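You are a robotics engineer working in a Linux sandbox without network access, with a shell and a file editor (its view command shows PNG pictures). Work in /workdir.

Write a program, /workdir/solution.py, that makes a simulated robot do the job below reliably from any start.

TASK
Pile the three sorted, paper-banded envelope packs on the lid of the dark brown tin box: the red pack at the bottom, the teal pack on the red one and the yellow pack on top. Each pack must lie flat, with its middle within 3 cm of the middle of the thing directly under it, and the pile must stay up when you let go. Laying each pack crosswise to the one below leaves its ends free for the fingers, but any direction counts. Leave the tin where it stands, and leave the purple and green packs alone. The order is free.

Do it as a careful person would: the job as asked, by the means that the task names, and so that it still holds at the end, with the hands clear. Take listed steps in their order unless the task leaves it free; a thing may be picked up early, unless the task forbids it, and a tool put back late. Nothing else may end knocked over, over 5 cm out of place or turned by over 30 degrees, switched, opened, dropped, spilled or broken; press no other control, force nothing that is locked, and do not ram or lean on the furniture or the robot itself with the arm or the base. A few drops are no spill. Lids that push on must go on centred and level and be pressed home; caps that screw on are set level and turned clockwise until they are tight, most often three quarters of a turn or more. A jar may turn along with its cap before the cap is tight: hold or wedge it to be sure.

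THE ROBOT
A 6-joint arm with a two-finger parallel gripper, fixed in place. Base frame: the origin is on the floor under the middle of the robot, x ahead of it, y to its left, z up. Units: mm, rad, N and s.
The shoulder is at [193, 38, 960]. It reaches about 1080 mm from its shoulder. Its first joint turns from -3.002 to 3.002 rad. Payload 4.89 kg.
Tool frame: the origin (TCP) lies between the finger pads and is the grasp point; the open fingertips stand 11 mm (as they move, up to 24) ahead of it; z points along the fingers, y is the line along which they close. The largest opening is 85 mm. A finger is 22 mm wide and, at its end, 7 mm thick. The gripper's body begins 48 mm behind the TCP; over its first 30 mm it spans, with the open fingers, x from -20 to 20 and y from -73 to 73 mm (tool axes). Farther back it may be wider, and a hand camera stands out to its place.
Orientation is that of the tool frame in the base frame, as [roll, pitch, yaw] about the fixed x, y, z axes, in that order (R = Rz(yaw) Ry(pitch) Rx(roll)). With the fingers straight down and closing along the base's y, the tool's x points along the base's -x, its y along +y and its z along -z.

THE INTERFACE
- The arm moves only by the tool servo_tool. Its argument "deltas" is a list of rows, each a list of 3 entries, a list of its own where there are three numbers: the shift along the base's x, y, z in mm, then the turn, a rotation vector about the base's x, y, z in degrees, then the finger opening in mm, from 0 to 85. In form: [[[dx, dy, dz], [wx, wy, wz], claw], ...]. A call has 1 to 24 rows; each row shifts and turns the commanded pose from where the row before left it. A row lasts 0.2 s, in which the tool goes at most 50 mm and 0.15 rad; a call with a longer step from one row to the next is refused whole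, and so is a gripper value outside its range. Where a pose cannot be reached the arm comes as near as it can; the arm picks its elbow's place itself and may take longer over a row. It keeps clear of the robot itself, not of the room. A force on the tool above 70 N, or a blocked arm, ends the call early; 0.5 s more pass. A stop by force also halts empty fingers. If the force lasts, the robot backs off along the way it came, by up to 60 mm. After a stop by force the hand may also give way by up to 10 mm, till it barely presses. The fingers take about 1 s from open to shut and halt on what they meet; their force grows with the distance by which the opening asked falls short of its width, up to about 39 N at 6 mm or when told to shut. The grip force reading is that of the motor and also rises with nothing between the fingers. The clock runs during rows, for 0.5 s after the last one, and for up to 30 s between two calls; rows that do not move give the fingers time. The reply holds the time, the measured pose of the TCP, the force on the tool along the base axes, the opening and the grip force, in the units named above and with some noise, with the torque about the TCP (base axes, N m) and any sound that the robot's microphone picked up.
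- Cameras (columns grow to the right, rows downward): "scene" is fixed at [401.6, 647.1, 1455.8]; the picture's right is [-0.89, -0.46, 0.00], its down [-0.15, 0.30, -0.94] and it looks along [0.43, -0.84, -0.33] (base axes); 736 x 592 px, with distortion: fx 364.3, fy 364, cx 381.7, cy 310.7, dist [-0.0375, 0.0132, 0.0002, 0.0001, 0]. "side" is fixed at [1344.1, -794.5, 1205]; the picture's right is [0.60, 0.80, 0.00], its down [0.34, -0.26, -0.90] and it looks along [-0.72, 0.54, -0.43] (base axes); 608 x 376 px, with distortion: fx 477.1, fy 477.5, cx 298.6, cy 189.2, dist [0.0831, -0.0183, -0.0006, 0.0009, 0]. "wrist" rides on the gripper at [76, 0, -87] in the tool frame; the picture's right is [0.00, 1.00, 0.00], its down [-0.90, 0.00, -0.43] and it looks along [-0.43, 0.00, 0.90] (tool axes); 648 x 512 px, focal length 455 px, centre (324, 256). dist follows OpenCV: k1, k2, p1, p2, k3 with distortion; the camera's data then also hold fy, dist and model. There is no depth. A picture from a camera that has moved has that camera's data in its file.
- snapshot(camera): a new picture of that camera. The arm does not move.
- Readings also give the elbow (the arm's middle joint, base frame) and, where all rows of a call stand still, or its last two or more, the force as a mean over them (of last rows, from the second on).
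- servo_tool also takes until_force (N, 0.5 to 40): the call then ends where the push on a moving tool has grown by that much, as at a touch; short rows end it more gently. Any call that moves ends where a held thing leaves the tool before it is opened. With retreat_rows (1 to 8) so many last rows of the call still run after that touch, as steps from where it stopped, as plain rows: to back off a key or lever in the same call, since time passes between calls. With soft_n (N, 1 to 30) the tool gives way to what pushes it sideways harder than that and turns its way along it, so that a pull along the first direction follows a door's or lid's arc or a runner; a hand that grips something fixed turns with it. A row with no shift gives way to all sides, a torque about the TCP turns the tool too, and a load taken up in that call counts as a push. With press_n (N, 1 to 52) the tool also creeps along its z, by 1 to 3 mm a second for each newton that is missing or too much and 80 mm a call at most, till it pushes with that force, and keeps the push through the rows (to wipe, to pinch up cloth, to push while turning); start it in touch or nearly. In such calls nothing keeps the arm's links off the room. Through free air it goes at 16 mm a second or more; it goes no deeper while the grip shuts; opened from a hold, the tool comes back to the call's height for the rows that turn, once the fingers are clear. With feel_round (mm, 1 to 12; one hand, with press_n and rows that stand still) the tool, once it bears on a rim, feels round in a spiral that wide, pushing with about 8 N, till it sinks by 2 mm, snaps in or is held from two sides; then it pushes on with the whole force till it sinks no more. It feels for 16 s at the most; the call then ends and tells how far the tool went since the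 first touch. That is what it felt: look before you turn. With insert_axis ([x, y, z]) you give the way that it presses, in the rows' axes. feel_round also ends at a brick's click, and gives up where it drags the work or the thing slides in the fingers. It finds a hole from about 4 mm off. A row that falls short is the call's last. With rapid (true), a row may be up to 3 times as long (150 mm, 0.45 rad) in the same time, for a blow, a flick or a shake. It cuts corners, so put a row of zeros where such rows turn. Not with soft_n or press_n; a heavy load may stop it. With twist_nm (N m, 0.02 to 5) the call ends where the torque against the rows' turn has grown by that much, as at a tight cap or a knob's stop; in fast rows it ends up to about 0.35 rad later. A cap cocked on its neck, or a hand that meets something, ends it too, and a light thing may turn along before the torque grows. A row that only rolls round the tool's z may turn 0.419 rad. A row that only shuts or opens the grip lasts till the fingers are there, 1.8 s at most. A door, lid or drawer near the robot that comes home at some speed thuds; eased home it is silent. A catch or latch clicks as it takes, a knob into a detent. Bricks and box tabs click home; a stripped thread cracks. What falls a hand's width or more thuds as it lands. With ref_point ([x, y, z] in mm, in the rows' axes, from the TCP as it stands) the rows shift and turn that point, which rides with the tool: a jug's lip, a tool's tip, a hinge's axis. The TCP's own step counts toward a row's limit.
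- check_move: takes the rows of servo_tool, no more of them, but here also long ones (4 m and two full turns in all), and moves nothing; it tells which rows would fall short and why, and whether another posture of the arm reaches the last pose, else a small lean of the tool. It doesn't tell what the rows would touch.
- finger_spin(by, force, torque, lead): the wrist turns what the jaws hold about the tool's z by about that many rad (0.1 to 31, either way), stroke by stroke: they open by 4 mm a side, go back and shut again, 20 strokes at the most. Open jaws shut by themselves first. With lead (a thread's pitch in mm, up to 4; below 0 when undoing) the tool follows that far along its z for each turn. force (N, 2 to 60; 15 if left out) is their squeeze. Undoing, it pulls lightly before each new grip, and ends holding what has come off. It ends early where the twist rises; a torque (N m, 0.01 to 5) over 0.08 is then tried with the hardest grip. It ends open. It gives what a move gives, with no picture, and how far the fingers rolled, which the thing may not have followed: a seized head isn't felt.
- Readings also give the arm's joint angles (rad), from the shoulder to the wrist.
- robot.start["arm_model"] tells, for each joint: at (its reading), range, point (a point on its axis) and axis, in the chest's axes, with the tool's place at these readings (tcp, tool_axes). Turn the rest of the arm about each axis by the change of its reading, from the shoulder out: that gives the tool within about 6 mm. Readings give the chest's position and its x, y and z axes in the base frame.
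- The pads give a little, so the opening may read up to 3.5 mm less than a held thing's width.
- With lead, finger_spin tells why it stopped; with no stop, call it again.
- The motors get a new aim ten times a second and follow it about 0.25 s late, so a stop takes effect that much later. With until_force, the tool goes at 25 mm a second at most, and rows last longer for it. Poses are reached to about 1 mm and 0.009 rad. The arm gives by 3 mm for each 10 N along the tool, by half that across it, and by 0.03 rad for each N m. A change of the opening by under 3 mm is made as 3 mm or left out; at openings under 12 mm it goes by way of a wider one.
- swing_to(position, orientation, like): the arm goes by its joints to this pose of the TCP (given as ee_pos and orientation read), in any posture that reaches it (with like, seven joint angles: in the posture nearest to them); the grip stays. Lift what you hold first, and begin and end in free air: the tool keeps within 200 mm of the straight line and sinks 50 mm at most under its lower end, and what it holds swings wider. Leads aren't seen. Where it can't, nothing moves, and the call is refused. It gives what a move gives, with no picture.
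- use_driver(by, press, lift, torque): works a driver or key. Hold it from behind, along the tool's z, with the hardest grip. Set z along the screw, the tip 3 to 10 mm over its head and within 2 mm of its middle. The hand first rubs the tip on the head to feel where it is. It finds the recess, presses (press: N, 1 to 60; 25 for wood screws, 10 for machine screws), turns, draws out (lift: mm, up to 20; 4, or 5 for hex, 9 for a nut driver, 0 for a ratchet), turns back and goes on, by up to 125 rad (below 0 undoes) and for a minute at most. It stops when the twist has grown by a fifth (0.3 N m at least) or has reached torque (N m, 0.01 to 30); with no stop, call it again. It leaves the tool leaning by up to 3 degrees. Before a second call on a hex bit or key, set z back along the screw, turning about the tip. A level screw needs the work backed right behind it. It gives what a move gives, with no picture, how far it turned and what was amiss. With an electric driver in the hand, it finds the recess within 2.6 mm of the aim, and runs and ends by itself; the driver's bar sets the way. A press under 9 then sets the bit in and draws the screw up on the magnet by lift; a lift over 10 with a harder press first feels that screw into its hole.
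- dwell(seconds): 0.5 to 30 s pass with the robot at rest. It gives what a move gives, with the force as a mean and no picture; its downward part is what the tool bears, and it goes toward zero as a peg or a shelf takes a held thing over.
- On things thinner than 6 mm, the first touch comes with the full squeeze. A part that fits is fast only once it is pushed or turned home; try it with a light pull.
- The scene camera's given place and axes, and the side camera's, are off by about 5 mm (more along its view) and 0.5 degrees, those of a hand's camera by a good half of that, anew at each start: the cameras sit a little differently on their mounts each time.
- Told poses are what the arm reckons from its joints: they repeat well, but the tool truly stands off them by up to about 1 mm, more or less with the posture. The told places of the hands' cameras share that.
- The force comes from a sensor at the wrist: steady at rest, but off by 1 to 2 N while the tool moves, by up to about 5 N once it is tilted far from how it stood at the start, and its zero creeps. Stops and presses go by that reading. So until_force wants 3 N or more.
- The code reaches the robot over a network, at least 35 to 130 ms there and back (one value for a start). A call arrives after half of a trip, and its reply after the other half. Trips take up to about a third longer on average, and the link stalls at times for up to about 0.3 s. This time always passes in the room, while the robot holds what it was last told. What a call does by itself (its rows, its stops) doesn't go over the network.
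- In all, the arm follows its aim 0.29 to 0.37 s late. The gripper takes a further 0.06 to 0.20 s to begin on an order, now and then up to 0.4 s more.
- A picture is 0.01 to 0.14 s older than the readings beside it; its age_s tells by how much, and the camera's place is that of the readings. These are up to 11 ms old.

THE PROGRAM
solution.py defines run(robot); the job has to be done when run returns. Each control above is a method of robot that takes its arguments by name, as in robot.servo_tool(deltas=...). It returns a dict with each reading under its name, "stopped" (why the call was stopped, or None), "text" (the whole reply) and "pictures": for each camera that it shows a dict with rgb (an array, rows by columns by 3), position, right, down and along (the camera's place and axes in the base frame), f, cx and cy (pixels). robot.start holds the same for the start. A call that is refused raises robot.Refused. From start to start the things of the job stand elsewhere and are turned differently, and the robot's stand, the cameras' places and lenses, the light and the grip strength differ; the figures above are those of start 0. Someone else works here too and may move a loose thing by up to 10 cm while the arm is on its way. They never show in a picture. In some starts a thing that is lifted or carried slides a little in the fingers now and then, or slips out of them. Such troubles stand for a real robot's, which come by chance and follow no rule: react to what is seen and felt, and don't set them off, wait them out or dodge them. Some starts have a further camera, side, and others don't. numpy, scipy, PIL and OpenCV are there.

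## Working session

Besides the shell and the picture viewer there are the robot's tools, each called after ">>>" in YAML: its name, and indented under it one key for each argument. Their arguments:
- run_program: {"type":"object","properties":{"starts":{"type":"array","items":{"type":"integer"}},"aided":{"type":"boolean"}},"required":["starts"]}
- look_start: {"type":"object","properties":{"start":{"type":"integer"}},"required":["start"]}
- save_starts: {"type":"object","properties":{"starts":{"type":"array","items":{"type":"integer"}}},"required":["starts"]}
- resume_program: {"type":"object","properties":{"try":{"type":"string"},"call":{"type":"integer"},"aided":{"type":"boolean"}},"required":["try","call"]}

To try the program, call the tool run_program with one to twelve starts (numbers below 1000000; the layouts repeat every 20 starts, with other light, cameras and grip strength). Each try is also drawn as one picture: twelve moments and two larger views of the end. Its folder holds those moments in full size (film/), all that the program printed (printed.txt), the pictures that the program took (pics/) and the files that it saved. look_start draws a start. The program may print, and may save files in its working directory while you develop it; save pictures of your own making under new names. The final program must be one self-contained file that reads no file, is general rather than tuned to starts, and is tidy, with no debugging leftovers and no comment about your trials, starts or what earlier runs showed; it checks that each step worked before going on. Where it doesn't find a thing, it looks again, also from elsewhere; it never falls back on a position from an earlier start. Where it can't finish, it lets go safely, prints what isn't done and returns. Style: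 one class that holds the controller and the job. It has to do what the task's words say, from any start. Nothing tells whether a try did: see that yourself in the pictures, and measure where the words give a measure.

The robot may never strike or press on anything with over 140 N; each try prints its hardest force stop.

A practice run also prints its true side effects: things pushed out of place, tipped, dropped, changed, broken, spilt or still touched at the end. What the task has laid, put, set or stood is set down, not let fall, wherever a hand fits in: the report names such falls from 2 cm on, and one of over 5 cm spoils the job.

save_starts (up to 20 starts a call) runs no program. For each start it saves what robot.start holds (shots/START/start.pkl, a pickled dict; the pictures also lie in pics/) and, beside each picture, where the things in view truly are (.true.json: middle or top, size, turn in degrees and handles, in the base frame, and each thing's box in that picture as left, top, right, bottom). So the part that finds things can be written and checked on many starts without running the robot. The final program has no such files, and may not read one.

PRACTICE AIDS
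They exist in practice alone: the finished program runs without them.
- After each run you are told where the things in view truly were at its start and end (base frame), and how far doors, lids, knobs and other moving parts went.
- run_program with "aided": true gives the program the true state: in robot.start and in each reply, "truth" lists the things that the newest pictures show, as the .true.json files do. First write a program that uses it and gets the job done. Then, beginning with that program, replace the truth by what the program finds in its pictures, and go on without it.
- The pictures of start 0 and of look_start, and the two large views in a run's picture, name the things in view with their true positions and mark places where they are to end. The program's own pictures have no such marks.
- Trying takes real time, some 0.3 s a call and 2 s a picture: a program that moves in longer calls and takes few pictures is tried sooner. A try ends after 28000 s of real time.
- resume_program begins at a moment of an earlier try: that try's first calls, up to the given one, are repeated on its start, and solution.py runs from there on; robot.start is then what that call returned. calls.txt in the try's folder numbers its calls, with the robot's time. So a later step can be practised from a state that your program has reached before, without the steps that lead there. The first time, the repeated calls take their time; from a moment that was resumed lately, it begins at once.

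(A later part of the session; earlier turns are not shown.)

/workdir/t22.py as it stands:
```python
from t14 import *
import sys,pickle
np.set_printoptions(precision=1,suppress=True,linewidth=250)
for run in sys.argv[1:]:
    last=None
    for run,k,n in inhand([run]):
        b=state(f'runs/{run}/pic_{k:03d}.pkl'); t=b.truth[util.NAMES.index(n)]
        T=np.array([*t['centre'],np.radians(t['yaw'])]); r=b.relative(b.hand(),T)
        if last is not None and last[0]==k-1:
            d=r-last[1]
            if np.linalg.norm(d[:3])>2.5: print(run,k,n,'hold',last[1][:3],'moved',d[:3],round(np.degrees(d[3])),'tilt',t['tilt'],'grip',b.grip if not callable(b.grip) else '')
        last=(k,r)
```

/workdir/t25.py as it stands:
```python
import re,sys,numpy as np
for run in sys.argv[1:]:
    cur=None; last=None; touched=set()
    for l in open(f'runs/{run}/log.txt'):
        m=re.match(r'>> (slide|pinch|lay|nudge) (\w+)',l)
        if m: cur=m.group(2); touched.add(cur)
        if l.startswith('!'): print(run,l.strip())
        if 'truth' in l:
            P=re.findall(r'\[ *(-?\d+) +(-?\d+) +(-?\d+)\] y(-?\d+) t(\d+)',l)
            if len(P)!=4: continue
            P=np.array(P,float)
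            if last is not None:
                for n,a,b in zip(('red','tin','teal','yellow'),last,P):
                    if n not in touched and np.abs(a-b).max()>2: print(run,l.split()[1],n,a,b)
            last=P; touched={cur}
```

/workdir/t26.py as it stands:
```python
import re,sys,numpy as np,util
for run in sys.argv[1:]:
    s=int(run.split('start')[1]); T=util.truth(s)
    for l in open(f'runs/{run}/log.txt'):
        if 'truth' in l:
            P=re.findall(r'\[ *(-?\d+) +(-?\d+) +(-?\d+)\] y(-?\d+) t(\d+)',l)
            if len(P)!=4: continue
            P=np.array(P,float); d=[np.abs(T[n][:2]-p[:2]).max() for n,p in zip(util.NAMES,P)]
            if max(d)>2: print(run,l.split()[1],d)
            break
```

```bash
cd /workdir; python3 t22.py $(ls runs | grep '^018'); python3 t25.py $(ls runs | grep '^018'); python3 t26.py $(ls runs | grep '^018'); awk '/>> pinch teal/,/>> back_off/' runs/018_start213/log.txt | grep -v "n1 pos\|travel" | cut -c1-190 | head -42
```

```text
018_start213 54 yellow hold [81.5 -1.   1. ] moved [ 3.3 -2.6 -0.3] -2 tilt 0 grip 15.5
018_start215 11 red hold [ 79.9 -10.2  -0.6] moved [1.7 1.9 1.2] 1 tilt 0 grip 15.6
018_start216 35 yellow hold [ 77.5 -34.9   0.7] moved [ 1.5  2.4 -1.2] 2 tilt 0 grip 15.6
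018_start218 33 yellow hold [81.7  7.3  0.3] moved [ 3.  -1.2 -0.3] -1 tilt 0 grip 15.6
018_start222 22 teal hold [83.5 19.3  0.2] moved [-3.7  4.2  0. ] 3 tilt 0 grip 15.6
>> pinch teal [510.8 -626.1 741.7 -52.5d]
      #121 servo t202.7 n21 pos[ 555.   -51.5 1112.9] F[-3.6 -0.3  0.1] w44.3  
      #122 swing t205.2 n0 pos[ 710.9 -212.4 1330.6] F[-1.5 -1.8  1.9] w44.3  
      #123 servo t209.8 n20 pos[ 476.8 -582.2  741.6] F[ 1.5 -1.4  2. ] w44.3  
      #126 servo t214.7 n12 pos[ 510.2 -625.6  741.9] F[ 1.2 -2.   3.2] w44.3  
      #129 pic27 truth env [ 701 -458  838] y24 t0 | sea [ 713 -451  782] y159 t0 | env [ 577 -679  743] y0 t0 | env [709 -81 743] y0 t0
  < seen_hold teal [84.0 20.2 -8.0 52.2d] v27 -> [86.8 21.8 -8.0 53.1d] cpu 0.1
  < pinch teal [510.8 -626.1 741.7 -52.5d] -> ([84.0 20.2 -8.0 52.2d], [86.8 21.8 -8.0 53.1d]) cpu 0.2
>> lay teal red [84.0 20.2 -8.0 52.2d] [86.8 21.8 -8.0 53.1d]
      #130 servo t218.7 n3 pos[ 510.4 -625.5  757.3] F[ 1.3 -1.7  0.8] w15.5  
      #131 servo t221.6 n11 pos[ 580.7 -625.6  923.3] F[ 1.3 -2.2  0.9] w15.5  
      #132 servo t223.9 n8 pos[ 631.  -389.6  922.4] F[ 1.2 -1.5  1.5] w15.5  
      #136 pic28 truth env [ 701 -458  838] y24 t0 | sea [ 713 -451  782] y159 t0 | env [ 696 -447  896] y-3 t0 | env [709 -81 743] y0 t0
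  < seen_hold teal [84.0 20.2 -8.0 52.2d] v28 -> [93.0 14.2 -8.0 52.6d] cpu 0.1
  < fit red [701.1 -457.8 828.7 23.8d] (v28) -> ([704.1 -459.1 828.7 23.7d], 0.96, 88) cpu 0.0
      #137 servo t227.8 n2 pos[ 623.3 -392.5  922.5] F[ 1.6 -1.5  1. ] w15.5  
      #141 pic29 truth env [ 701 -458  838] y24 t0 | sea [ 713 -451  782] y159 t0 | env [ 697 -437  896] y7 t0 | env [709 -81 743] y0 t0
  < seen_hold teal [90.3 12.5 -8.0 51.8d] v29 -> [84.5 20.7 -8.0 52.8d] cpu 0.1
  < fit red [701.1 -457.8 828.7 23.8d] (v29) -> ([703.5 -458.1 828.7 24.0d], 0.96, 93) cpu 0.0
      #142 servo t231.7 n2 pos[ 631.4 -390.2  923.1] F[ 1.7 -1.1  1.6] w15.5  
      #146 pic30 truth env [ 701 -458  838] y24 t0 | sea [ 713 -451  782] y159 t0 | env [ 695 -446  895] y-3 t0 | env [709 -81 743] y0 t0
  < seen_hold teal [84.5 20.7 -8.0 52.8d] v30 -> [93.8 14.2 -8.0 53.0d] cpu 0.1
  < fit red [701.1 -457.8 828.7 23.8d] (v30) -> ([704.2 -458.9 828.7 23.9d], 0.96, 88) cpu 0.0
      #147 servo t235.7 n2 pos[ 621.4 -394.1  922.5] F[ 2.7 -1.1  1.7] w15.5  
      #151 pic31 truth env [ 701 -458  838] y24 t0 | sea [ 713 -451  782] y159 t0 | env [ 694 -439  896] y6 t0 | env [709 -81 743] y0 t0
  < seen_hold teal [93.8 14.2 -8.0 53.0d] v31 -> [85.1 20.7 -8.0 53.6d] cpu 0.1
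  < fit red [701.1 -457.8 828.7 23.8d] (v31) -> ([704.1 -458.6 828.7 23.8d], 0.98, 93) cpu 0.0
      #152 servo t239.6 n2 pos[ 630.9 -390.4  923.2] F[ 1.9 -1.2  1.4] w15.5  
      #156 pic32 truth env [ 701 -458  838] y24 t0 | sea [ 713 -451  782] y159 t0 | env [ 695 -447  895] y-3 t0 | env [709 -81 743] y0 t0
  < seen_hold teal [85.1 20.7 -8.0 53.6d] v32 -> [93.3 13.9 -8.0 53.7d] cpu 0.1
  < fit red [701.1 -457.8 828.7 23.8d] (v32) -> ([704.3 -459.0 828.7 23.7d], 0.95, 86) cpu 0.0
>> back_off
>> pinch teal [510.9 -626.4 741.7 -52.5d]
      #196 servo t325.4 n21 pos[ 555.1  -51.3 1113.3] F[-2.7  0.4 -0.2] w44.1  
      #197 swing t327.9 n0 pos[ 710.8 -212.5 1330.8] F[-1.7 -1.2  2.9] w44.1  
      #198 servo t332.6 n20 pos[ 476.9 -582.8  741.6] F[ 1.4 -1.4  2.7] w44.1  
      #200 servo t336.5 n12 pos[ 511.2 -625.1  741.6] F[ 1.5 -1.   3.1] w44.1  
      #203 pic40 truth env [ 701 -458  838] y24 t0 | sea [ 713 -451  782] y159 t0 | env [ 578 -680  743] y-1 t0 | env [709 -81 743] y0 t0
  < seen_hold teal [83.6 18.9 -8.0 51.8d] v40 -> [87.7 21.2 -8.0 52.7d] cpu 0.1
  < pinch teal [510.9 -626.4 741.7 -52.5d] -> ([83.6 18.9 -8.0 51.8d], [87.7 21.2 -8.0 52.7d]) cpu 0.2
>> lay teal red [83.6 18.9 -8.0 51.8d] [87.7 21.2 -8.0 52.7d]
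      #204 servo t340.3 n3 pos[ 511.5 -625.9  757.1] F[ 1.6 -1.5  1.2] w15.5  
```

```bash
cd /workdir && cat mk.sh && wc -l src/* && cat src/head.py src/motion.py
```

```text
#!/bin/sh
cd /workdir/src && cat head.py motion.py vision.py look.py plan.py job.py $1 > ../solution.py && python3 -m py_compile ../solution.py
   28 src/collect.py
   77 src/dev.py
  130 src/devf.py
   53 src/fault.py
   77 src/head.py
  250 src/job.py
  103 src/look.py
  265 src/motion.py
  127 src/plan.py
   20 src/probe.py
  307 src/vision.py
 1437 total
"""Pile the red, teal and yellow envelope packs on the tin.

The packs are wider than the jaws open. Each is therefore slid by its top until one end
overhangs the table's edge, pinched there by its faces with a level hand, and laid on the
pile so that the lower finger stays beside whatever carries it.

Units: mm, rad, N. A thing's pose is [x, y, height of its underside, yaw of its long axis].
"""
import contextlib
import itertools
from types import SimpleNamespace

import cv2
import numpy as np
from numpy.lib.stride_tricks import sliding_window_view
from scipy.optimize import least_squares
from scipy.spatial.transform import Rotation


class PackPiler:
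    """The arm's controller, its eyes and the job."""

    ORDER = ("red", "teal", "yellow")
    PACK = np.array([146.0, 111.0, 16.0])
    TIN = np.array([150.0, 100.0, 95.0])
    # The width of a pack's paper band, and the height of its side between the rounded edges.
    BAND, FLAT_SIDE = 38.0, 13.8
    # The pen basket: the radius of its foot, and cylinders (radius, height) round its bowl, pens and handle.
    BASKET_FOOT, BASKET = 135.0, ((155.0, 170.0), (115.0, 270.0), (60.0, 400.0))
    # Colours as the logarithms of red and of blue over green, with the table for white.
    HUES = {"red": (0.48, 0.04), "teal": (-0.43, 0.04), "yellow": (0.05, -0.45), "tin": (0.27, -0.24)}
    # The floor plan: the spans in x and y that the arm can work in, and the size of a cell.
    FIELD, CELL = ((420.0, 1180.0), (-880.0, 560.0)), 4.0
    # Where the hand goes to overlook the table: x, y, z and its roll in degrees.
    LOOKOUTS = np.array([(540, -480, 1190, 197), (680, -300, 1100, -110), (620, -150, 1190, 180), (680, -50, 1140, 110), (620, 170, 1190, 180)], float)
    UP = np.array([0.0, 0.0, 1.0])

    # Arm: upper arm, forearm, sideways offset of the wrist, wrist link, wrist to grasp point.
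    UPPER, FORE, OFFSET, LINK, HAND = 425.0, 392.0, 134.0, 100.0, 242.1
    LENS = np.array([76.0, 0.0, -87.0])
    STAND = (np.array([35.0, -55.0, 0.0, 0.0]), np.array([300.0, 350.0, 800.0]))
    # The two postures of the wrist. UPRIGHT reaches farthest with the fingers pointing down;
    # LEVEL keeps the forearm above a level hand.
    UPRIGHT, LEVEL = 1, -1

    # Finger openings for pressing on a pack, for reaching round it and for letting go of it.
    PRESSING, REACHING, RELEASING = 70.0, 44.0, 24.0
    # How far the hand stands off before a pinch, and how far it keeps its lower finger from the pile.
    STAND_OFF, FINGER_GAP = 55.0, 9.0
    # Heights over the pile: for carrying a pack, which may droop, and for the last look before it is set down.
    CARRY, HOVER = 70.0, 42.0
    # The offset from the thing underneath that the job allows, and that from which a pack is put right.
    ALLOWED, UNTIDY = 30.0, 22.0
    # How often the table is looked over before the job is given up.
    ROUNDS = 14

    def __init__(self, robot):
        self.robot = robot
        model = robot.start["arm_model"]
        self.shoulder = np.add(robot.start["chest position"], model["point"][0])
        self.limits = np.delete(np.array(model["range"]), 2, axis=0)
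        self.opening = 85.0
        self.table = 735.0
        self.edge = (480.0, 0.0)
        self.table_felt = False
        self.basket = None
        self.clutter = None
        self.things = {}
        self.doubts = set()
        self.held = None
        self.origin = None
        self.unloaded = 0.0
        self.mount = np.zeros(6)
        self.white = None
        self.read(robot.start)
        self.aim = self.pose

    # ------------------------------------------------------------------ geometry

    @staticmethod
    def along(angle):
        """Level unit vector(s) at this angle from the base's x."""
        return np.stack([np.cos(angle), np.sin(angle), np.zeros_like(angle)], -1)

    @staticmethod
    def turned(points, angle):
        """Points turned about the vertical."""
        c, s = np.cos(angle), np.sin(angle)
        x, y, z = np.moveaxis(np.asarray(points, float), -1, 0)
        return np.stack(np.broadcast_arrays(c * x - s * y, s * x + c * y, z), -1)

    def placed(self, points, pose):
        """Points of a thing's own frame in the base frame."""
        return self.turned(points, pose[3]) + pose[:3]

    def compose(self, outer, inner):
        """Poses that are given in the frame of others, in the base frame."""
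        return np.concatenate([self.turned(inner[..., :3], outer[..., 3]) + outer[..., :3], outer[..., 3:] + inner[..., 3:]], -1)

    def relative(self, outer, pose):
        """Poses of the base frame in the frame of others."""
        return np.concatenate([self.turned(pose[..., :3] - outer[..., :3], -outer[..., 3]), pose[..., 3:] - outer[..., 3:]], -1)

    @staticmethod
    def tip(opening):
        """How far the fingertips stand ahead of the grasp point."""
        return np.sqrt(57.2 ** 2 - (opening / 2 - 5.7) ** 2) - 33.0

    def frame(self, heading, tilt, roll):
        """Tool axes for fingers tilted from straight down toward a heading; at roll 0 the camera is uppermost."""
        heading, tilt, roll = (np.asarray(a, float) for a in np.broadcast_arrays(heading, tilt, roll))
        ahead, tilt, roll = self.along(heading), tilt[..., None], roll[..., None]
        z = np.sin(tilt) * ahead - np.cos(tilt) * self.UP
        top = np.cos(tilt) * ahead + np.sin(tilt) * self.UP
        x = np.cos(roll) * top + np.sin(roll) * np.cross(z, top)
        return np.stack([x, np.cross(z, x), z], -1)

    def level(self, heading):
        """Tool axes for a level hand whose jaws close vertically."""
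        return self.frame(heading, np.pi / 2, np.pi / 2)

    def outward(self, place):
        """The heading from the shoulder to a place."""
        return np.arctan2(place[1] - self.shoulder[1], place[0] - self.shoulder[0])

    def size(self, name):
        return self.TIN if name == "tin" else self.PACK

    def top(self, name):
        return self.things[name][2] + self.size(name)[2]

    def offset(self, name, support):
        return np.linalg.norm(self.things[name][:2] - self.things[support][:2])

    def rests_on(self, name, support):
        return abs(self.things[name][2] - self.top(support)) < 4 and self.offset(name, support) < 140

    def others(self, name):
        return {other: pose for other, pose in self.things.items() if other != name}

    # ---------------------------------------------------------------- kinematics

    def forward(self, joints):
        """Grasp point, tool axes and the arm's skeleton for rows of six joint angles."""
        q = np.moveaxis(np.atleast_2d(joints), -1, 0)[..., None]
        out = self.along(q[0, ..., 0])
        side = np.cross(self.UP, out)
        elbow = self.shoulder + self.UPPER * (np.sin(q[1]) * out + np.cos(q[1]) * self.UP)
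        wrist = elbow + self.FORE * (np.sin(q[1] + q[2]) * out + np.cos(q[1] + q[2]) * self.UP)
        pitch = q[1] + q[2] - q[3]
        link = np.cos(pitch) * out - np.sin(pitch) * self.UP
        z = np.cos(q[4]) * side - np.sin(q[4]) * (np.sin(pitch) * out + np.cos(pitch) * self.UP)
        x = -np.cos(q[5]) * link - np.sin(q[5]) * np.cross(z, link)
        point = wrist + self.OFFSET * side + self.LINK * link + self.HAND * z
        return point, np.stack([x, np.cross(z, x), z], -1), (elbow, wrist, side, link)

    def inverse(self, point, axes, posture):
        """Joint angles for rows of tool poses; NaN where a limit or a singularity is near."""
        point = np.atleast_2d(point)
        axes = np.broadcast_to(axes, point.shape + (3,))
        z = axes[..., 2]
        centre = point - self.HAND * z - self.shoulder
        with np.errstate(invalid="ignore", divide="ignore"):
            turn = np.arctan2(centre[..., 1], centre[..., 0]) - np.arcsin(
                self.OFFSET / np.hypot(centre[..., 0], centre[..., 1]))
            out = self.along(turn)
            bend = posture * np.arccos((z * np.cross(self.UP, out)).sum(-1))
            pitch = np.arctan2(-posture * (z * out).sum(-1), -posture * z[..., 2])
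            link = np.cos(pitch)[..., None] * out - np.sin(pitch)[..., None] * self.UP
            wrist = centre - self.LINK * link
            far, high = (wrist * out).sum(-1), wrist[..., 2]
            elbow = np.arccos((far ** 2 + high ** 2 - self.UPPER ** 2 - self.FORE ** 2) / (2 * self.UPPER * self.FORE))
            lift = np.arctan2(far, high) - np.arctan2(self.FORE * np.sin(elbow), self.UPPER + self.FORE * np.cos(elbow))
            nod = (lift + elbow - pitch - self.limits[3, 0]) % (2 * np.pi) + self.limits[3, 0]
            roll = np.arctan2(-(axes[..., 0] * np.cross(z, link)).sum(-1), -(axes[..., 0] * link).sum(-1))
            joints = np.stack([turn, lift, elbow, nod, bend, roll], -1)
            good = ((joints > self.limits[:, 0] + 0.08) & (joints < self.limits[:, 1] - 0.08)).all(-1)
            good &= (elbow > 0.35) & (np.abs(bend) > 0.3) & (np.abs(bend) < 2.55)
        return np.where(good[..., None], joints, np.nan)

    # ----------------------------------------------------------------- clearance

    def hand_spheres(self, opening):
        """Rows of centre (tool frame) and radius that cover the hand, first the pads, then the rest."""
        tip, half = self.tip(opening), opening / 2
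        pads = [(side * x, s * (half + out), tip - back, radius) for s in (-1, 1) for side in (-1, 1) for x, out, back, radius in (
            (8, 3.3, 3, 3.5), (8, 3.3, 11, 3.5), (8, 3.3, 22, 3.5), (4, 9, 16, 4.5), (4, 9, 24, 4.5), (7, 8, 33, 6))]
        rest = [(0, 0, -80, 38), (0, 0, -115, 45), (0, 0, -150, 45), (0, 0, -190, 47), (0, 0, -242, 52),
                (0, 0, -265, 48), (82, 0, -98, 34), (52, 0, -112, 22)]
        for s in (-1, 1):
            rest += [(x, s * (half + out), tip - back, 10) for x in (-8, 8) for out, back in ((9, 45), (24, 51))]
            rest += [(0, s * (half / 2 + 46), -58, 17), (0, s * 59, -80, 19), (0, s * (half / 2 + 12), -60, 22)]
        return np.array(pads, float), np.array(rest, float)

    def outline(self, size, spacing=18.0):
        """Points round a footprint of this size, in its own frame."""
        corners = np.array([[1, 1, 0], [-1, 1, 0], [-1, -1, 0], [1, -1, 0], [1, 1, 0]]) * size / 2
        return np.vstack([np.linspace(a, b, int(np.linalg.norm(b - a) / spacing) + 1, endpoint=False)
                          for a, b in zip(corners, corners[1:])])

    def box_distance(self, points, pose, size):
        """Signed distance of points from an upright box."""
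        over = np.abs(self.turned(points - pose[:3], -pose[3]) - [0, 0, size[2] / 2]) - size / 2
        return np.linalg.norm(np.maximum(over, 0), axis=-1) + np.minimum(over.max(-1), 0)

    def inland(self, points):
        """How far points lie behind the table's front edge."""
        offset, heading = self.edge
        return np.asarray(points)[..., :2] @ self.along(heading)[:2] - offset

    def distance(self, points, things):
        """Distance of points from the nearest of these things, the basket and the table."""
        gaps = [self.box_distance(points, pose, self.size(name)) for name, pose in things.items()]
        height = points[..., 2] - self.table
        if self.basket is not None:
            radial = np.linalg.norm(points[..., :2] - self.basket, axis=-1)
            gaps += [np.maximum(radial - radius, height - top) for radius, top in self.BASKET]
        return np.min(gaps + [np.maximum(height, -self.inland(points))], axis=0)

    def clearance(self, joints, opening, things=None, pads=True, load=True):
        """For rows of joint angles: the least gap between the arm, with its load, and anything known."""
        things = self.things if things is None else things
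        point, axes, (elbow, wrist, side, link) = self.forward(joints)
        pad, hand = self.hand_spheres(opening)
        hand = np.vstack([hand] + [pad] * pads + [self.held] * (load and self.held is not None))
        centres = point[:, None] + np.einsum("nij,kj->nki", axes, hand[:, :3])
        forearm = np.stack([wrist + share * (elbow - wrist) for share in np.linspace(0, 0.8, 6)], 1)
        housings = np.stack([wrist + out * side + on * link
                             for out, on in ((-20, 0), (70, 0), (134, -20), (134, 0), (134, 50))], 1)
        own = np.linalg.norm(centres[:, :, None] - forearm[:, None], axis=-1).min(-1) - hand[:, 3] - 45
        centres = np.concatenate([centres, forearm, housings], 1)
        radii = np.concatenate([hand[:, 3], np.full(11, 50.0)])
        gaps = np.minimum(self.distance(centres, things), self.box_distance(centres, *self.STAND)) - radii
        return np.nan_to_num(np.minimum(gaps.min(-1), own.min(-1)), nan=-1e3)

    # -------------------------------------------------------------------- motion

    def read(self, reply):
        self.reply = reply
        self.pose = (np.array(reply["ee_pos"], float), Rotation.from_euler("xyz", reply["orientation"]).as_matrix())
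        self.joints = np.delete(np.array(reply["joint angles"], float), 2)
        self.force = np.array(reply["ft_force"], float)

    def rows(self, points, axes, opening):
        """Servo rows that lead from the present aim through these poses."""
        turns = Rotation.from_matrix(np.concatenate([[self.aim[1]], axes]))
        turns = (turns[1:] * turns[:-1].inv()).as_rotvec(degrees=True)
        shifts = np.diff(np.vstack([self.aim[0], points]), axis=0)
        return [[shift.tolist(), turn.tolist(), float(opening)] for shift, turn in zip(shifts, turns)]

    def follow(self, points, axes, **guard):
        """Servo through these poses; False if a call was stopped early."""
        for first in range(0, len(points), 24):
            part = slice(first, first + 24)
            self.read(self.robot.servo_tool(deltas=self.rows(points[part], axes[part], self.opening), **guard))
            if self.reply["stopped"]:
                self.aim = self.pose
                return False
            self.aim = (points[part][-1], axes[part][-1])
        return True

    def between(self, start, end, step, least=1):
        """Poses along the straight way from one tool pose to another, the first left out."""
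        turn = Rotation.from_matrix(end[1] @ start[1].T).as_rotvec()
        count = int(max(least, np.ceil(np.linalg.norm(end[0] - start[0]) / step), np.ceil(np.linalg.norm(turn) * 300 / step)))
        shares = np.arange(1, count + 1)[:, None] / count
        return start[0] + shares * (end[0] - start[0]), Rotation.from_rotvec(shares * turn).as_matrix() @ start[1]

    def line(self, point, axes=None, step=30.0, **guard):
        """Go straight to a pose; False if stopped on the way."""
        end = (np.asarray(point, float), self.aim[1] if axes is None else axes)
        if self.follow(*self.between(self.aim, end, step), **guard):
            return True
        # The gripper may take a pack that it only presses on for one that it holds and loses.
        mistaken = self.held is None and "left the tool" in self.reply["stopped"]
        return mistaken and self.follow(*self.between(self.aim, end, step), **guard)

    def rest(self, rows=3):
        """Stand still, so that the fingers get where they are going and the force reads steadily."""
        return self.follow(np.tile(self.aim[0], (rows, 1)), np.tile(self.aim[1], (rows, 1, 1)))

    def grip(self, opening):
        self.opening = opening
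        self.rest(1)

    def settle(self, point, axes):
        """In free air: go straight to a pose and take out what error is left."""
        for _ in range(3):
            self.aim = self.pose
            if not self.line(point, axes):
                return False
            miss = Rotation.from_matrix(axes @ self.pose[1].T).magnitude()
            if np.linalg.norm(self.pose[0] - point) < 1.0 and miss < 0.008:
                break
        self.aim = (np.asarray(point, float), axes)
        return np.linalg.norm(self.pose[0] - point) < 3.0

    def joint_way(self, start, end):
        """Joint angles along the even way between two postures, in steps that fit a servo row."""
        point, axes, _ = self.forward(np.linspace(start, end, 21))
        turns = Rotation.from_matrix(axes)
        longest = max(np.linalg.norm(np.diff(point, axis=0), axis=1).max() / 42, (turns[1:] * turns[:-1].inv()).magnitude().max() / 0.13)
        return np.linspace(start, end, int(20 * longest) + 2)[1:]

    def route(self, start, goal):
        """A clear way between two postures of the same kind, if need be with a rise at either end, or None."""
        ends, posture = np.array([start, goal]), np.sign(goal[4])
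        room = self.clearance(ends, self.opening).min() - 3
        ladders = [self.inverse(point + np.arange(30, 241, 30)[:, None] * self.UP, axes, posture)
                   for point, axes in zip(*self.forward(ends)[:2])]
        rises, descents = ([list(ladder[:rungs]) for rungs in (0, 1, 2, 4, 6, 8) if np.isfinite(ladder[:rungs]).all()]
                           for ladder in ladders)
        detours = [[]] if self.held is not None else [[], [self.turnover(posture)]]
        ways = [[start] + rise + detour + descent[::-1] + [goal] for rise in rises for detour in detours for descent in descents]
        ways.sort(key=lambda way: np.abs(np.diff(way, axis=0)).max(1).sum())
        for margin, way in itertools.product((22.0, 14.0, 7.0), ways):
            joints = np.vstack([self.joint_way(a, b) for a, b in zip(way, way[1:])])
            if self.clearance(joints, self.opening).min() >= min(margin, room):
                return joints
        return None

    def turnover(self, posture):
        """The posture, high and near the robot, in which the wrist is turned over."""
        return np.array([-0.8, 0.1, 1.7, 1.0, 0.7 * posture, 1.0])

    def travel(self, goal):
        """Go through free air to these joint angles; False if there is no way or the arm fell short."""
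        if not np.isfinite(goal).all():
            return False
        posture = np.sign(goal[4])
        if np.sign(self.joints[4]) != posture:
            if not self.travel(self.turnover(-posture)):
                return False
            point, axes, _ = self.forward(self.turnover(posture))
            self.read(self.robot.swing_to(position=point[0].tolist(), like=np.insert(self.turnover(posture), 2, 0.0).tolist(),
                                          orientation=Rotation.from_matrix(axes[0]).as_euler("xyz").tolist()))
        self.aim = self.pose
        way = self.route(self.joints, goal)
        if way is None or not self.follow(*self.forward(way)[:2]):
            return False
        return np.abs(self.joints - goal).max() < 0.08
```

```bash
cd /workdir && cat src/vision.py
```

```text
    # ------------------------------------------------------------------ pictures

    @staticmethod
    def ramp(value, low, high):
        """0 at low, rising evenly to 1 at high."""
        return np.clip((value - low) / (high - low), 0.0, 1.0)

    @staticmethod
    def sample(image, pixels):
        """The image at a table of pixels; NaN outside of it."""
        return cv2.remap(image, pixels.clip(-1e4, 1e4).astype(np.float32), None, cv2.INTER_LINEAR, borderValue=np.nan)

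    def eye(self, view):
        """Where the camera really was for a picture."""
        return view.lens + self.mount[:3] @ view.axes

    def project(self, view, points):
        """Pixels and depths of points in a picture."""
        local = (points - self.eye(view)) @ view.axes.T @ Rotation.from_rotvec(self.mount[3:]).as_matrix()
        depth = np.maximum(local[..., 2:], 1.0)
        return view.centre + view.focal * local[..., :2] / depth, depth[..., 0]

    def snap(self):
        """A wrist picture: whole, and in log colours with the fingers blanked out."""
        self.rest(1)
        picture = self.robot.snapshot(camera="wrist")["pictures"]["wrist"]
        whole = cv2.GaussianBlur(np.asarray(picture["rgb"], np.float32), (0, 0), 0.8)
        view = SimpleNamespace(lens=np.array(picture["position"], float), focal=picture["f"],
                               axes=np.array([picture[key] for key in ("right", "down", "along")], float),
                               centre=np.array([picture["cx"], picture["cy"]]) - 0.5,
                               whole=whole, colour=np.log(whole + 6), tints={})
        half, tip = self.reply["grip_width"] / 2, self.tip(self.reply["grip_width"])
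        slack = 1.5 if self.mount.any() else 5.0
        for side in (-1, 1):
            finger = [(s * (wide + slack), side * (half + out), z) for s in (-1, 1) for wide, out, z in (
                (11, -slack, tip + slack), (11, 8 + slack, tip + slack), (15, 25 + slack, tip - 38),
                (15, -slack, -60), (15, 55, -60))]
            pixels = self.project(view, self.pose[0] + np.array(finger) @ self.pose[1].T)[0]
            cv2.fillConvexPoly(view.colour, cv2.convexHull(pixels.astype(np.int32)), (np.nan,) * 3)
        return view

    def tabletop(self, view):
        """The colours that a picture shows where the front of the table should be."""
        cells = self.cells(self.table)[::2, ::2]
        colours = self.sample(view.colour, self.project(view, cells)[0])
        return colours[np.isfinite(colours[..., 0]) & (self.inland(cells) > 20) & (cells[..., 0] < self.FIELD[0][1] - 150)]

    def balance(self, views):
        """Take the table's colour for white."""
        colours = np.vstack([self.tabletop(view) for view in views])
        self.white = np.median(colours[colours.min(1) > np.median(colours.min(1))], axis=0)

    def tint(self, view, name):
        """For each pixel, from 0 to 1: how well its colour suits this thing."""
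        if name not in view.tints:
            bare = self.tabletop(view) - self.white
            bare = bare[np.ptp(bare, axis=1) < 0.2, 1]
            colour = view.colour - self.white
            light = colour[..., 1] - (np.percentile(bare, 60) if len(bare) > 300 else 0.0)
            hue = colour[..., 0] - colour[..., 1] + 1j * (colour[..., 2] - colour[..., 1])
            if name == "table":
                tint = self.ramp(np.abs(hue), 0.38, 0.18) * self.ramp(light, -1.2, -0.8)
            elif name == "basket":
                wires = np.nan_to_num(self.ramp(light, -0.7, -1.2)).astype(np.float32)
                tint = cv2.morphologyEx(wires, cv2.MORPH_CLOSE, np.ones((19, 19))) + 0 * light
            else:
                match = hue / complex(*self.HUES[name])
                tint = self.ramp(match.real, 0.2, 0.75) * self.ramp(np.abs(match.imag) / (0.4 + np.abs(match.real)), 0.4, 0.2)
                if name == "tin":
                    tint = np.maximum(tint * self.ramp(colour[..., 2] - colour[..., 1] + light, -0.1, -0.5), self.ramp(light, -0.55, -1.0))
            view.tints[name] = tint.astype(np.float32)
        return view.tints[name]

    # ------------------------------------------------------------ finding things

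    def cells(self, height):
        """The grid of the floor plan, at a height."""
        x, y = np.meshgrid(*(np.arange(*span, self.CELL) for span in self.FIELD), indexing="ij")
        return np.stack([x, y, np.full(x.shape, height)], -1)

    def hidden(self, points, view, name=None):
        """Which of these points some other known thing hides from the camera."""
        sight = self.eye(view) - points
        sight /= np.linalg.norm(sight, axis=-1, keepdims=True)
        rays = points[..., None, :] + np.array([3, 12, 26, 42, 65, 95, 130, 180])[:, None] * sight[..., None, :]
        covered = np.zeros(points.shape[:-1], bool)
        for other, pose in self.things.items():
            if other != name:
                covered |= (self.box_distance(rays, pose, self.size(other)) < -0.5).any(-1)
        return covered

    def plans(self, views, name, heights):
        """For each picture a floor plan: 1 where the thing's colour shows at all these heights, NaN where unseen."""
        return np.array([np.min([self.sample(self.tint(view, name), self.project(view, self.cells(height))[0])
                                 for height in heights], axis=0) for view in views])

    @staticmethod
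    def vote(plans):
        """The floor plans' joint evidence, from -1 to 1; 0 where nothing is seen."""
        return (np.nansum(2 * plans - 1, axis=0) / np.maximum(np.isfinite(plans).sum(0), 1)).astype(np.float32)

    def stencil(self, size, yaw):
        """A patch of the floor plan round a footprint: each cell's place in its frame and distance from it."""
        steps = self.CELL * np.arange(-45, 46)
        steps = steps[np.abs(steps) < np.hypot(*size[:2]) / 2 + 20]
        x, y = np.meshgrid(steps, steps, indexing="ij")
        local = self.turned(np.stack([x, y, 0 * x], -1), -yaw)[..., :2]
        return local, (np.abs(local) - size[:2] / 2).max(-1)

    @staticmethod
    def match(evidence, inside, around):
        """For each cell, from -1 to 1: how well the evidence round it fills one mask and avoids the other."""
        kernel = (inside / inside.sum() - around / around.sum()) / 2
        return cv2.filter2D(evidence, -1, kernel, borderType=cv2.BORDER_CONSTANT)

    def search(self, name, views, height):
        """The likeliest rough poses of a thing that stands at this height."""
        size, cells = self.size(name), self.cells(height)
        evidence = self.vote(self.plans(views, name, (height, height + size[2])))
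        for other, pose in self.others(name).items():
            if pose[2] > height + size[2] - 4:
                evidence[self.box_distance(self.cells(pose[2] + 1), pose, self.size(other)) < 4] = 0
        if name == "tin":
            evidence[self.inland(cells) < 3] = 0
        yaws, scores = np.radians(np.arange(-90, 90, 7.5)), []
        for yaw in yaws:
            local, distance = self.stencil(size, yaw)
            band = np.abs(local[..., 0]) < (0 if name == "tin" else self.BAND / 2)
            scores.append(self.match(evidence, (distance < 0) & ~band, (distance < 16) & ((distance > 2) | band)))
        yaws, scores = yaws[np.argmax(scores, axis=0)], np.max(scores, axis=0)
        if self.basket is not None:
            scores[np.linalg.norm(cells[..., :2] - self.basket, axis=-1) < self.BASKET_FOOT + 20] = -1
        for _ in range(3):
            cell = np.unravel_index(scores.argmax(), scores.shape)
            yield np.append(cells[cell], yaws[cell])
            scores[np.linalg.norm(cells - cells[cell], axis=-1) < 80] = -1

    def rims(self, name, pose, view):
        """The edges that bound a thing's colour in a picture: points on them, their way, and the way into the colour."""
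        size = self.size(name)
        eye = self.turned(self.eye(view) - pose[:3], -pose[3])
        if name == "tin":  # Its sides mirror the table: only the lid has a sharp outline.
            blocks, heights = [(-size[0] / 2, size[0] / 2)], (size[2] - 4, size[2])
        else:
            blocks, heights = [(-size[0] / 2, -self.BAND / 2), (self.BAND / 2, size[0] / 2)], (0, size[2])
        rims = []
        for ends in blocks:
            bounds = np.array([ends, (-size[1] / 2, size[1] / 2), heights])
            shown = np.stack([eye < bounds[:, 0] - 3, eye > bounds[:, 1] + 3], 1)
            shown[0] &= np.abs(ends) > self.BAND
            for (way, face, back), i, j in itertools.product(itertools.permutations(range(3)), (0, 1), (0, 1)):
                if shown[face, i] and not shown[back, j]:
                    rim = np.zeros((3, 12, 3))
                    rim[0, :, way] = bounds[way, 0] + np.linspace(0.1, 0.9, 12) * np.ptp(bounds[way])
                    rim[0, :, face], rim[0, :, back] = bounds[face, i], bounds[back, j]
                    rim[1, :, way], rim[2, :, back] = np.ptp(bounds[way]) / 100, 1 - 2 * j
                    rims.append(rim)
        return np.concatenate(rims + [np.zeros((3, 0, 3))], 1)

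    def trace(self, name, pose, view, reach):
        """Follow a thing's expected outline and find where, within this reach, its colour really ends."""
        points, way, inward = self.rims(name, pose, view)
        pixels, depth = self.project(view, self.placed(points, pose))
        way, inward = (self.project(view, self.placed(points + step, pose))[0] - pixels for step in (way, inward))
        length = np.linalg.norm(way, axis=1) + 1e-9
        normals = way[:, ::-1] * [1, -1] / length[:, None]
        normals *= -np.sign((normals * inward).sum(1))[:, None]
        keep = (length > 0.2) & (depth > 30) & ~self.hidden(self.placed(points, pose), view, name)
        if not keep.any():
            return None
        scale = depth / view.focal
        span = np.maximum(reach / scale, 3.0)[:, None]
        steps = np.arange(-int(span[keep].max()) - 3, int(span[keep].max()) + 4)
        # The tin's colour varies with its sheen, but it always has less blue than the table, shadows included.
        image = -view.colour[..., 2] if name == "tin" else self.tint(view, name)
        profile = self.sample(image, pixels[:, None] + steps[:, None] * normals[:, None])
        keep &= np.isfinite(profile[:, np.abs(steps) <= 4]).all(1)
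        if not keep.any():
            return None
        slopes = sliding_window_view(np.nan_to_num(profile[:, :-1] - profile[:, 1:]), 6, axis=1)
        near = np.abs(steps[3:-3]) / span
        best = np.argmax(slopes.sum(-1) * (1 - near / 2) * (near <= 1), axis=1)
        slope = slopes[np.arange(len(best)), best]
        weight = np.maximum(slope, 0) ** 2 + 1e-9
        shift = steps[3:-3][best] + weight @ np.linspace(-2.5, 2.5, 6) / weight.sum(1)
        return SimpleNamespace(view=view, points=points[keep], normals=normals[keep], scale=scale[keep],
                               pixels=(pixels + shift[:, None] * normals)[keep], found=slope.sum(1)[keep] > 0.25)

    def traces(self, name, pose, views, reach):
        return [trace for view in views if (trace := self.trace(name, pose, view, reach))]

    def misfit(self, traces, pose):
        """How far each traced point lies from the outline of a thing in this pose, in units of its uncertainty."""
        return np.concatenate([((self.project(t.view, self.placed(t.points, pose))[0] - t.pixels) * t.normals).sum(1)[t.found]
                               * (t.scale / (0.6 + t.scale / 2))[t.found] for t in traces] + [[]])

    def fit(self, name, pose, views, reach=14.0, leeway=(30.0, 30.0, 0.0, 0.3)):
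        """Fit a thing's outline to the pictures: its pose, and the share and number of outline points that agree."""
        start, change = pose, np.zeros(4)
        for reach in (reach, reach / 2, 5.0, 3.0):
            traces = self.traces(name, pose, views, reach)
            change = least_squares(lambda c: np.append(self.misfit(traces, start + c * leeway), c), change,
                                   loss="soft_l1" if reach > 5 else "cauchy", ftol=1e-4).x
            pose = start + change * leeway
        agreeing = np.sum(np.abs(self.misfit(traces, pose)) < 2.0)
        return pose, agreeing / max(sum(len(t.points) for t in traces), 1), agreeing

    def scan(self, name, view):
        """The pinched pack's side, seen edge-on: bearings along it with their ranges, and the bearings of its ends."""
        step, eye = 0.002, self.eye(view)
        pads = self.pose[0] + 12 * self.pose[1][:, 2] - eye
        bearings = np.arctan2(pads[1], pads[0]) + step * np.arange(-400, 401)
        slopes = pads[2] / np.linalg.norm(pads) + step * np.arange(-80, 81)
        pixels = self.project(view, eye + 1000 * (self.along(bearings)[:, None] + slopes[:, None] * self.UP))[0]
        strip = np.log(self.sample(view.whole, pixels) + 40)
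        core = strip[:, 73:88].mean(1)
        tint = self.sample(self.tint(view, name), pixels[:, 73:88]).mean(1)
        jumps = np.pad(np.linalg.norm(core[4:] - core[:-4], axis=-1), 2, constant_values=np.nan)
        even = (jumps < 0.17) & ~(np.abs(np.roll(tint, 2) - np.roll(tint, -2)) > 0.4)
        # Between the fingers, a jump with the pack's colour on both sides is only the edge of a shadow.
        shadows = (np.minimum(np.roll(tint, 8), np.roll(tint, -8)) > 0.4) & (np.arange(801) > 340)
        first, last = 400 - np.argmin((even | shadows)[400::-1]), 400 + np.argmin(even[400:])
        ends = [end + 2 * way for end, way in ((first, -1), (last, 1)) if np.isfinite(jumps[end]) and not shadows[end]]
        rows = np.arange(first + 8, min(last - 8, 335), 6)
        smooth = cv2.blur(np.nan_to_num(strip), (1, 13))[rows]
        edges = np.linalg.norm(smooth[:, 2:] - smooth[:, :-2], axis=-1) > 0.1
        up, down = edges[:, 79:].argmax(1), edges[:, 79::-1].argmax(1)
        clear = np.minimum(up, down) > 8
        return bearings[rows[clear]], self.FLAT_SIDE / step / (up + down)[clear], bearings[ends]

    def fit_held(self, name, pose, view):
        """The pose of the pinched pack that explains the picture and differs least from this one."""
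        bearings, ranges, ends = self.scan(name, view)
        eye = np.append(self.eye(view)[:2], pose[2] + self.PACK[2] / 2)
        side = eye + ranges[:, None] * self.along(bearings)
        marks = np.array([(x, y, 0) for x in (-self.PACK[0], -self.BAND, self.BAND, self.PACK[0])
                          for y in (-self.PACK[1], self.PACK[1])]) / 2
        pads = np.append(self.pose[0] + 12 * self.pose[1][:, 2], 0.0)

        def moved(change):
            return self.compose(pads + np.insert(change * [20.0, 20.0, 0.08], 2, 0.0), self.relative(pads, pose))

        def misfits(change):
            prism = (moved(change) - [0, 0, 100, 0], self.PACK + [0, 0, 200])
            sights = self.placed(marks, moved(change)) - eye
            shown = self.box_distance(eye + 0.97 * sights, *prism) > 0
            misses = np.where(shown, np.abs(self.turned(sights, -ends[:, None])[..., 1]), 100).min(1)
            gaps = self.box_distance(side, *prism)
            return np.concatenate([np.tanh(gaps / 14) * 5 / np.sqrt(len(gaps) + 6), 3 * np.tanh(misses / 7), change])

        starts = np.vstack([np.zeros(3), 1.5 * np.eye(3), -1.5 * np.eye(3)])
        return moved(min((least_squares(misfits, start) for start in starts), key=lambda f: f.cost).x)

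    def calibrate(self, views):
        """Adjust the camera's place on its mount and the table's height until all pictures agree."""
        names = [name for name, pose in self.things.items() if pose[2] < self.table + 8]
        for reach in (9.0, 5.0, 3.0):
            traces = [self.traces(name, self.things[name], views, reach) for name in names]

            def misfits(values):
                self.mount, self.table = values[:6], values[6]
                for name, (x, y, yaw) in zip(names, values[7:].reshape(-1, 3)):
                    self.things[name] = np.array([x, y, self.table, yaw])
                prior = self.mount / ([1.0] * 3 + [0.002] * 3)
                return np.concatenate([self.misfit(t, self.things[name]) for name, t in zip(names, traces)] + [prior])

            values = np.concatenate([self.mount, [self.table]] + [self.things[name][[0, 1, 3]] for name in names])
            misfits(least_squares(misfits, values, x_scale="jac", loss="soft_l1").x)

    def find_edge(self, views):
        """The table's front edge, as a line through the places where the floor gives way to it."""
        cells = self.cells(self.table)
        plans = self.plans(views, "table", [self.table])
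        slopes = sliding_window_view(np.nan_to_num(np.diff(plans, axis=1)), 4, axis=1)
        drops = slopes.sum(-1) * (np.nancumsum(plans, axis=1)[:, :-4] < 8)
        view, column = np.nonzero(drops.max(1) > 0.6)
        if len(view) < 60:
            return False
        row = drops.argmax(1)[view, column]
        weight = np.maximum(slopes[view, row, column], 0)
        x = cells[row, column, 0] + self.CELL * (weight @ np.arange(0.5, 4) / weight.sum(1))
        y = cells[row, column, 1]
        # From in front of the table its side shows as well, and the edge seems nearer than it is.
        doubt = 1 + np.maximum(x - np.array([v.lens[0] for v in views])[view], 0) / 8
        line = least_squares(lambda e: (x * np.cos(e[1]) + y * np.sin(e[1]) - e[0]) / doubt, [np.median(x), 0.0],
                             x_scale=[1.0, 0.002], loss="cauchy")
        self.edge = tuple(line.x)
        return np.median(np.abs(line.fun)) < 2.0

    def find_basket(self, views):
        """The place of the tall black basket, if there is one, by the front of its foot."""
        evidence = self.vote(self.plans(views, "basket", (self.table + 15, self.table + 110)))
        evidence[self.inland(self.cells(self.table)) < 0] = 0
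        local = self.stencil(np.full(2, 2 * self.BASKET_FOOT), 0.0)[0] / self.BASKET_FOOT
        radial = np.linalg.norm(local, axis=-1)
        front = local[..., 0] < -0.4 * radial
        scores = self.match(evidence, front & (radial < 1), front & (radial > 1) & (radial < 1.25))
        self.basket = self.cells(self.table).reshape(-1, 3)[scores.argmax(), :2] if scores.max() > 0.5 else None

    def find_clutter(self, views):
        """Mark the cells where neither bare table nor a known thing was seen."""
        cells = self.cells(self.table)
        bare = (self.plans(views, "table", [self.table]) > 0.5).any(0) | (self.inland(cells) < 10)
        for name, pose in self.things.items():
            bare |= self.box_distance(self.cells(pose[2]), pose, self.size(name)) < 12 + 0.7 * (self.top(name) - self.table)
        self.clutter = cv2.morphologyEx((~bare).astype(np.uint8), cv2.MORPH_OPEN, np.ones((3, 3)))
```

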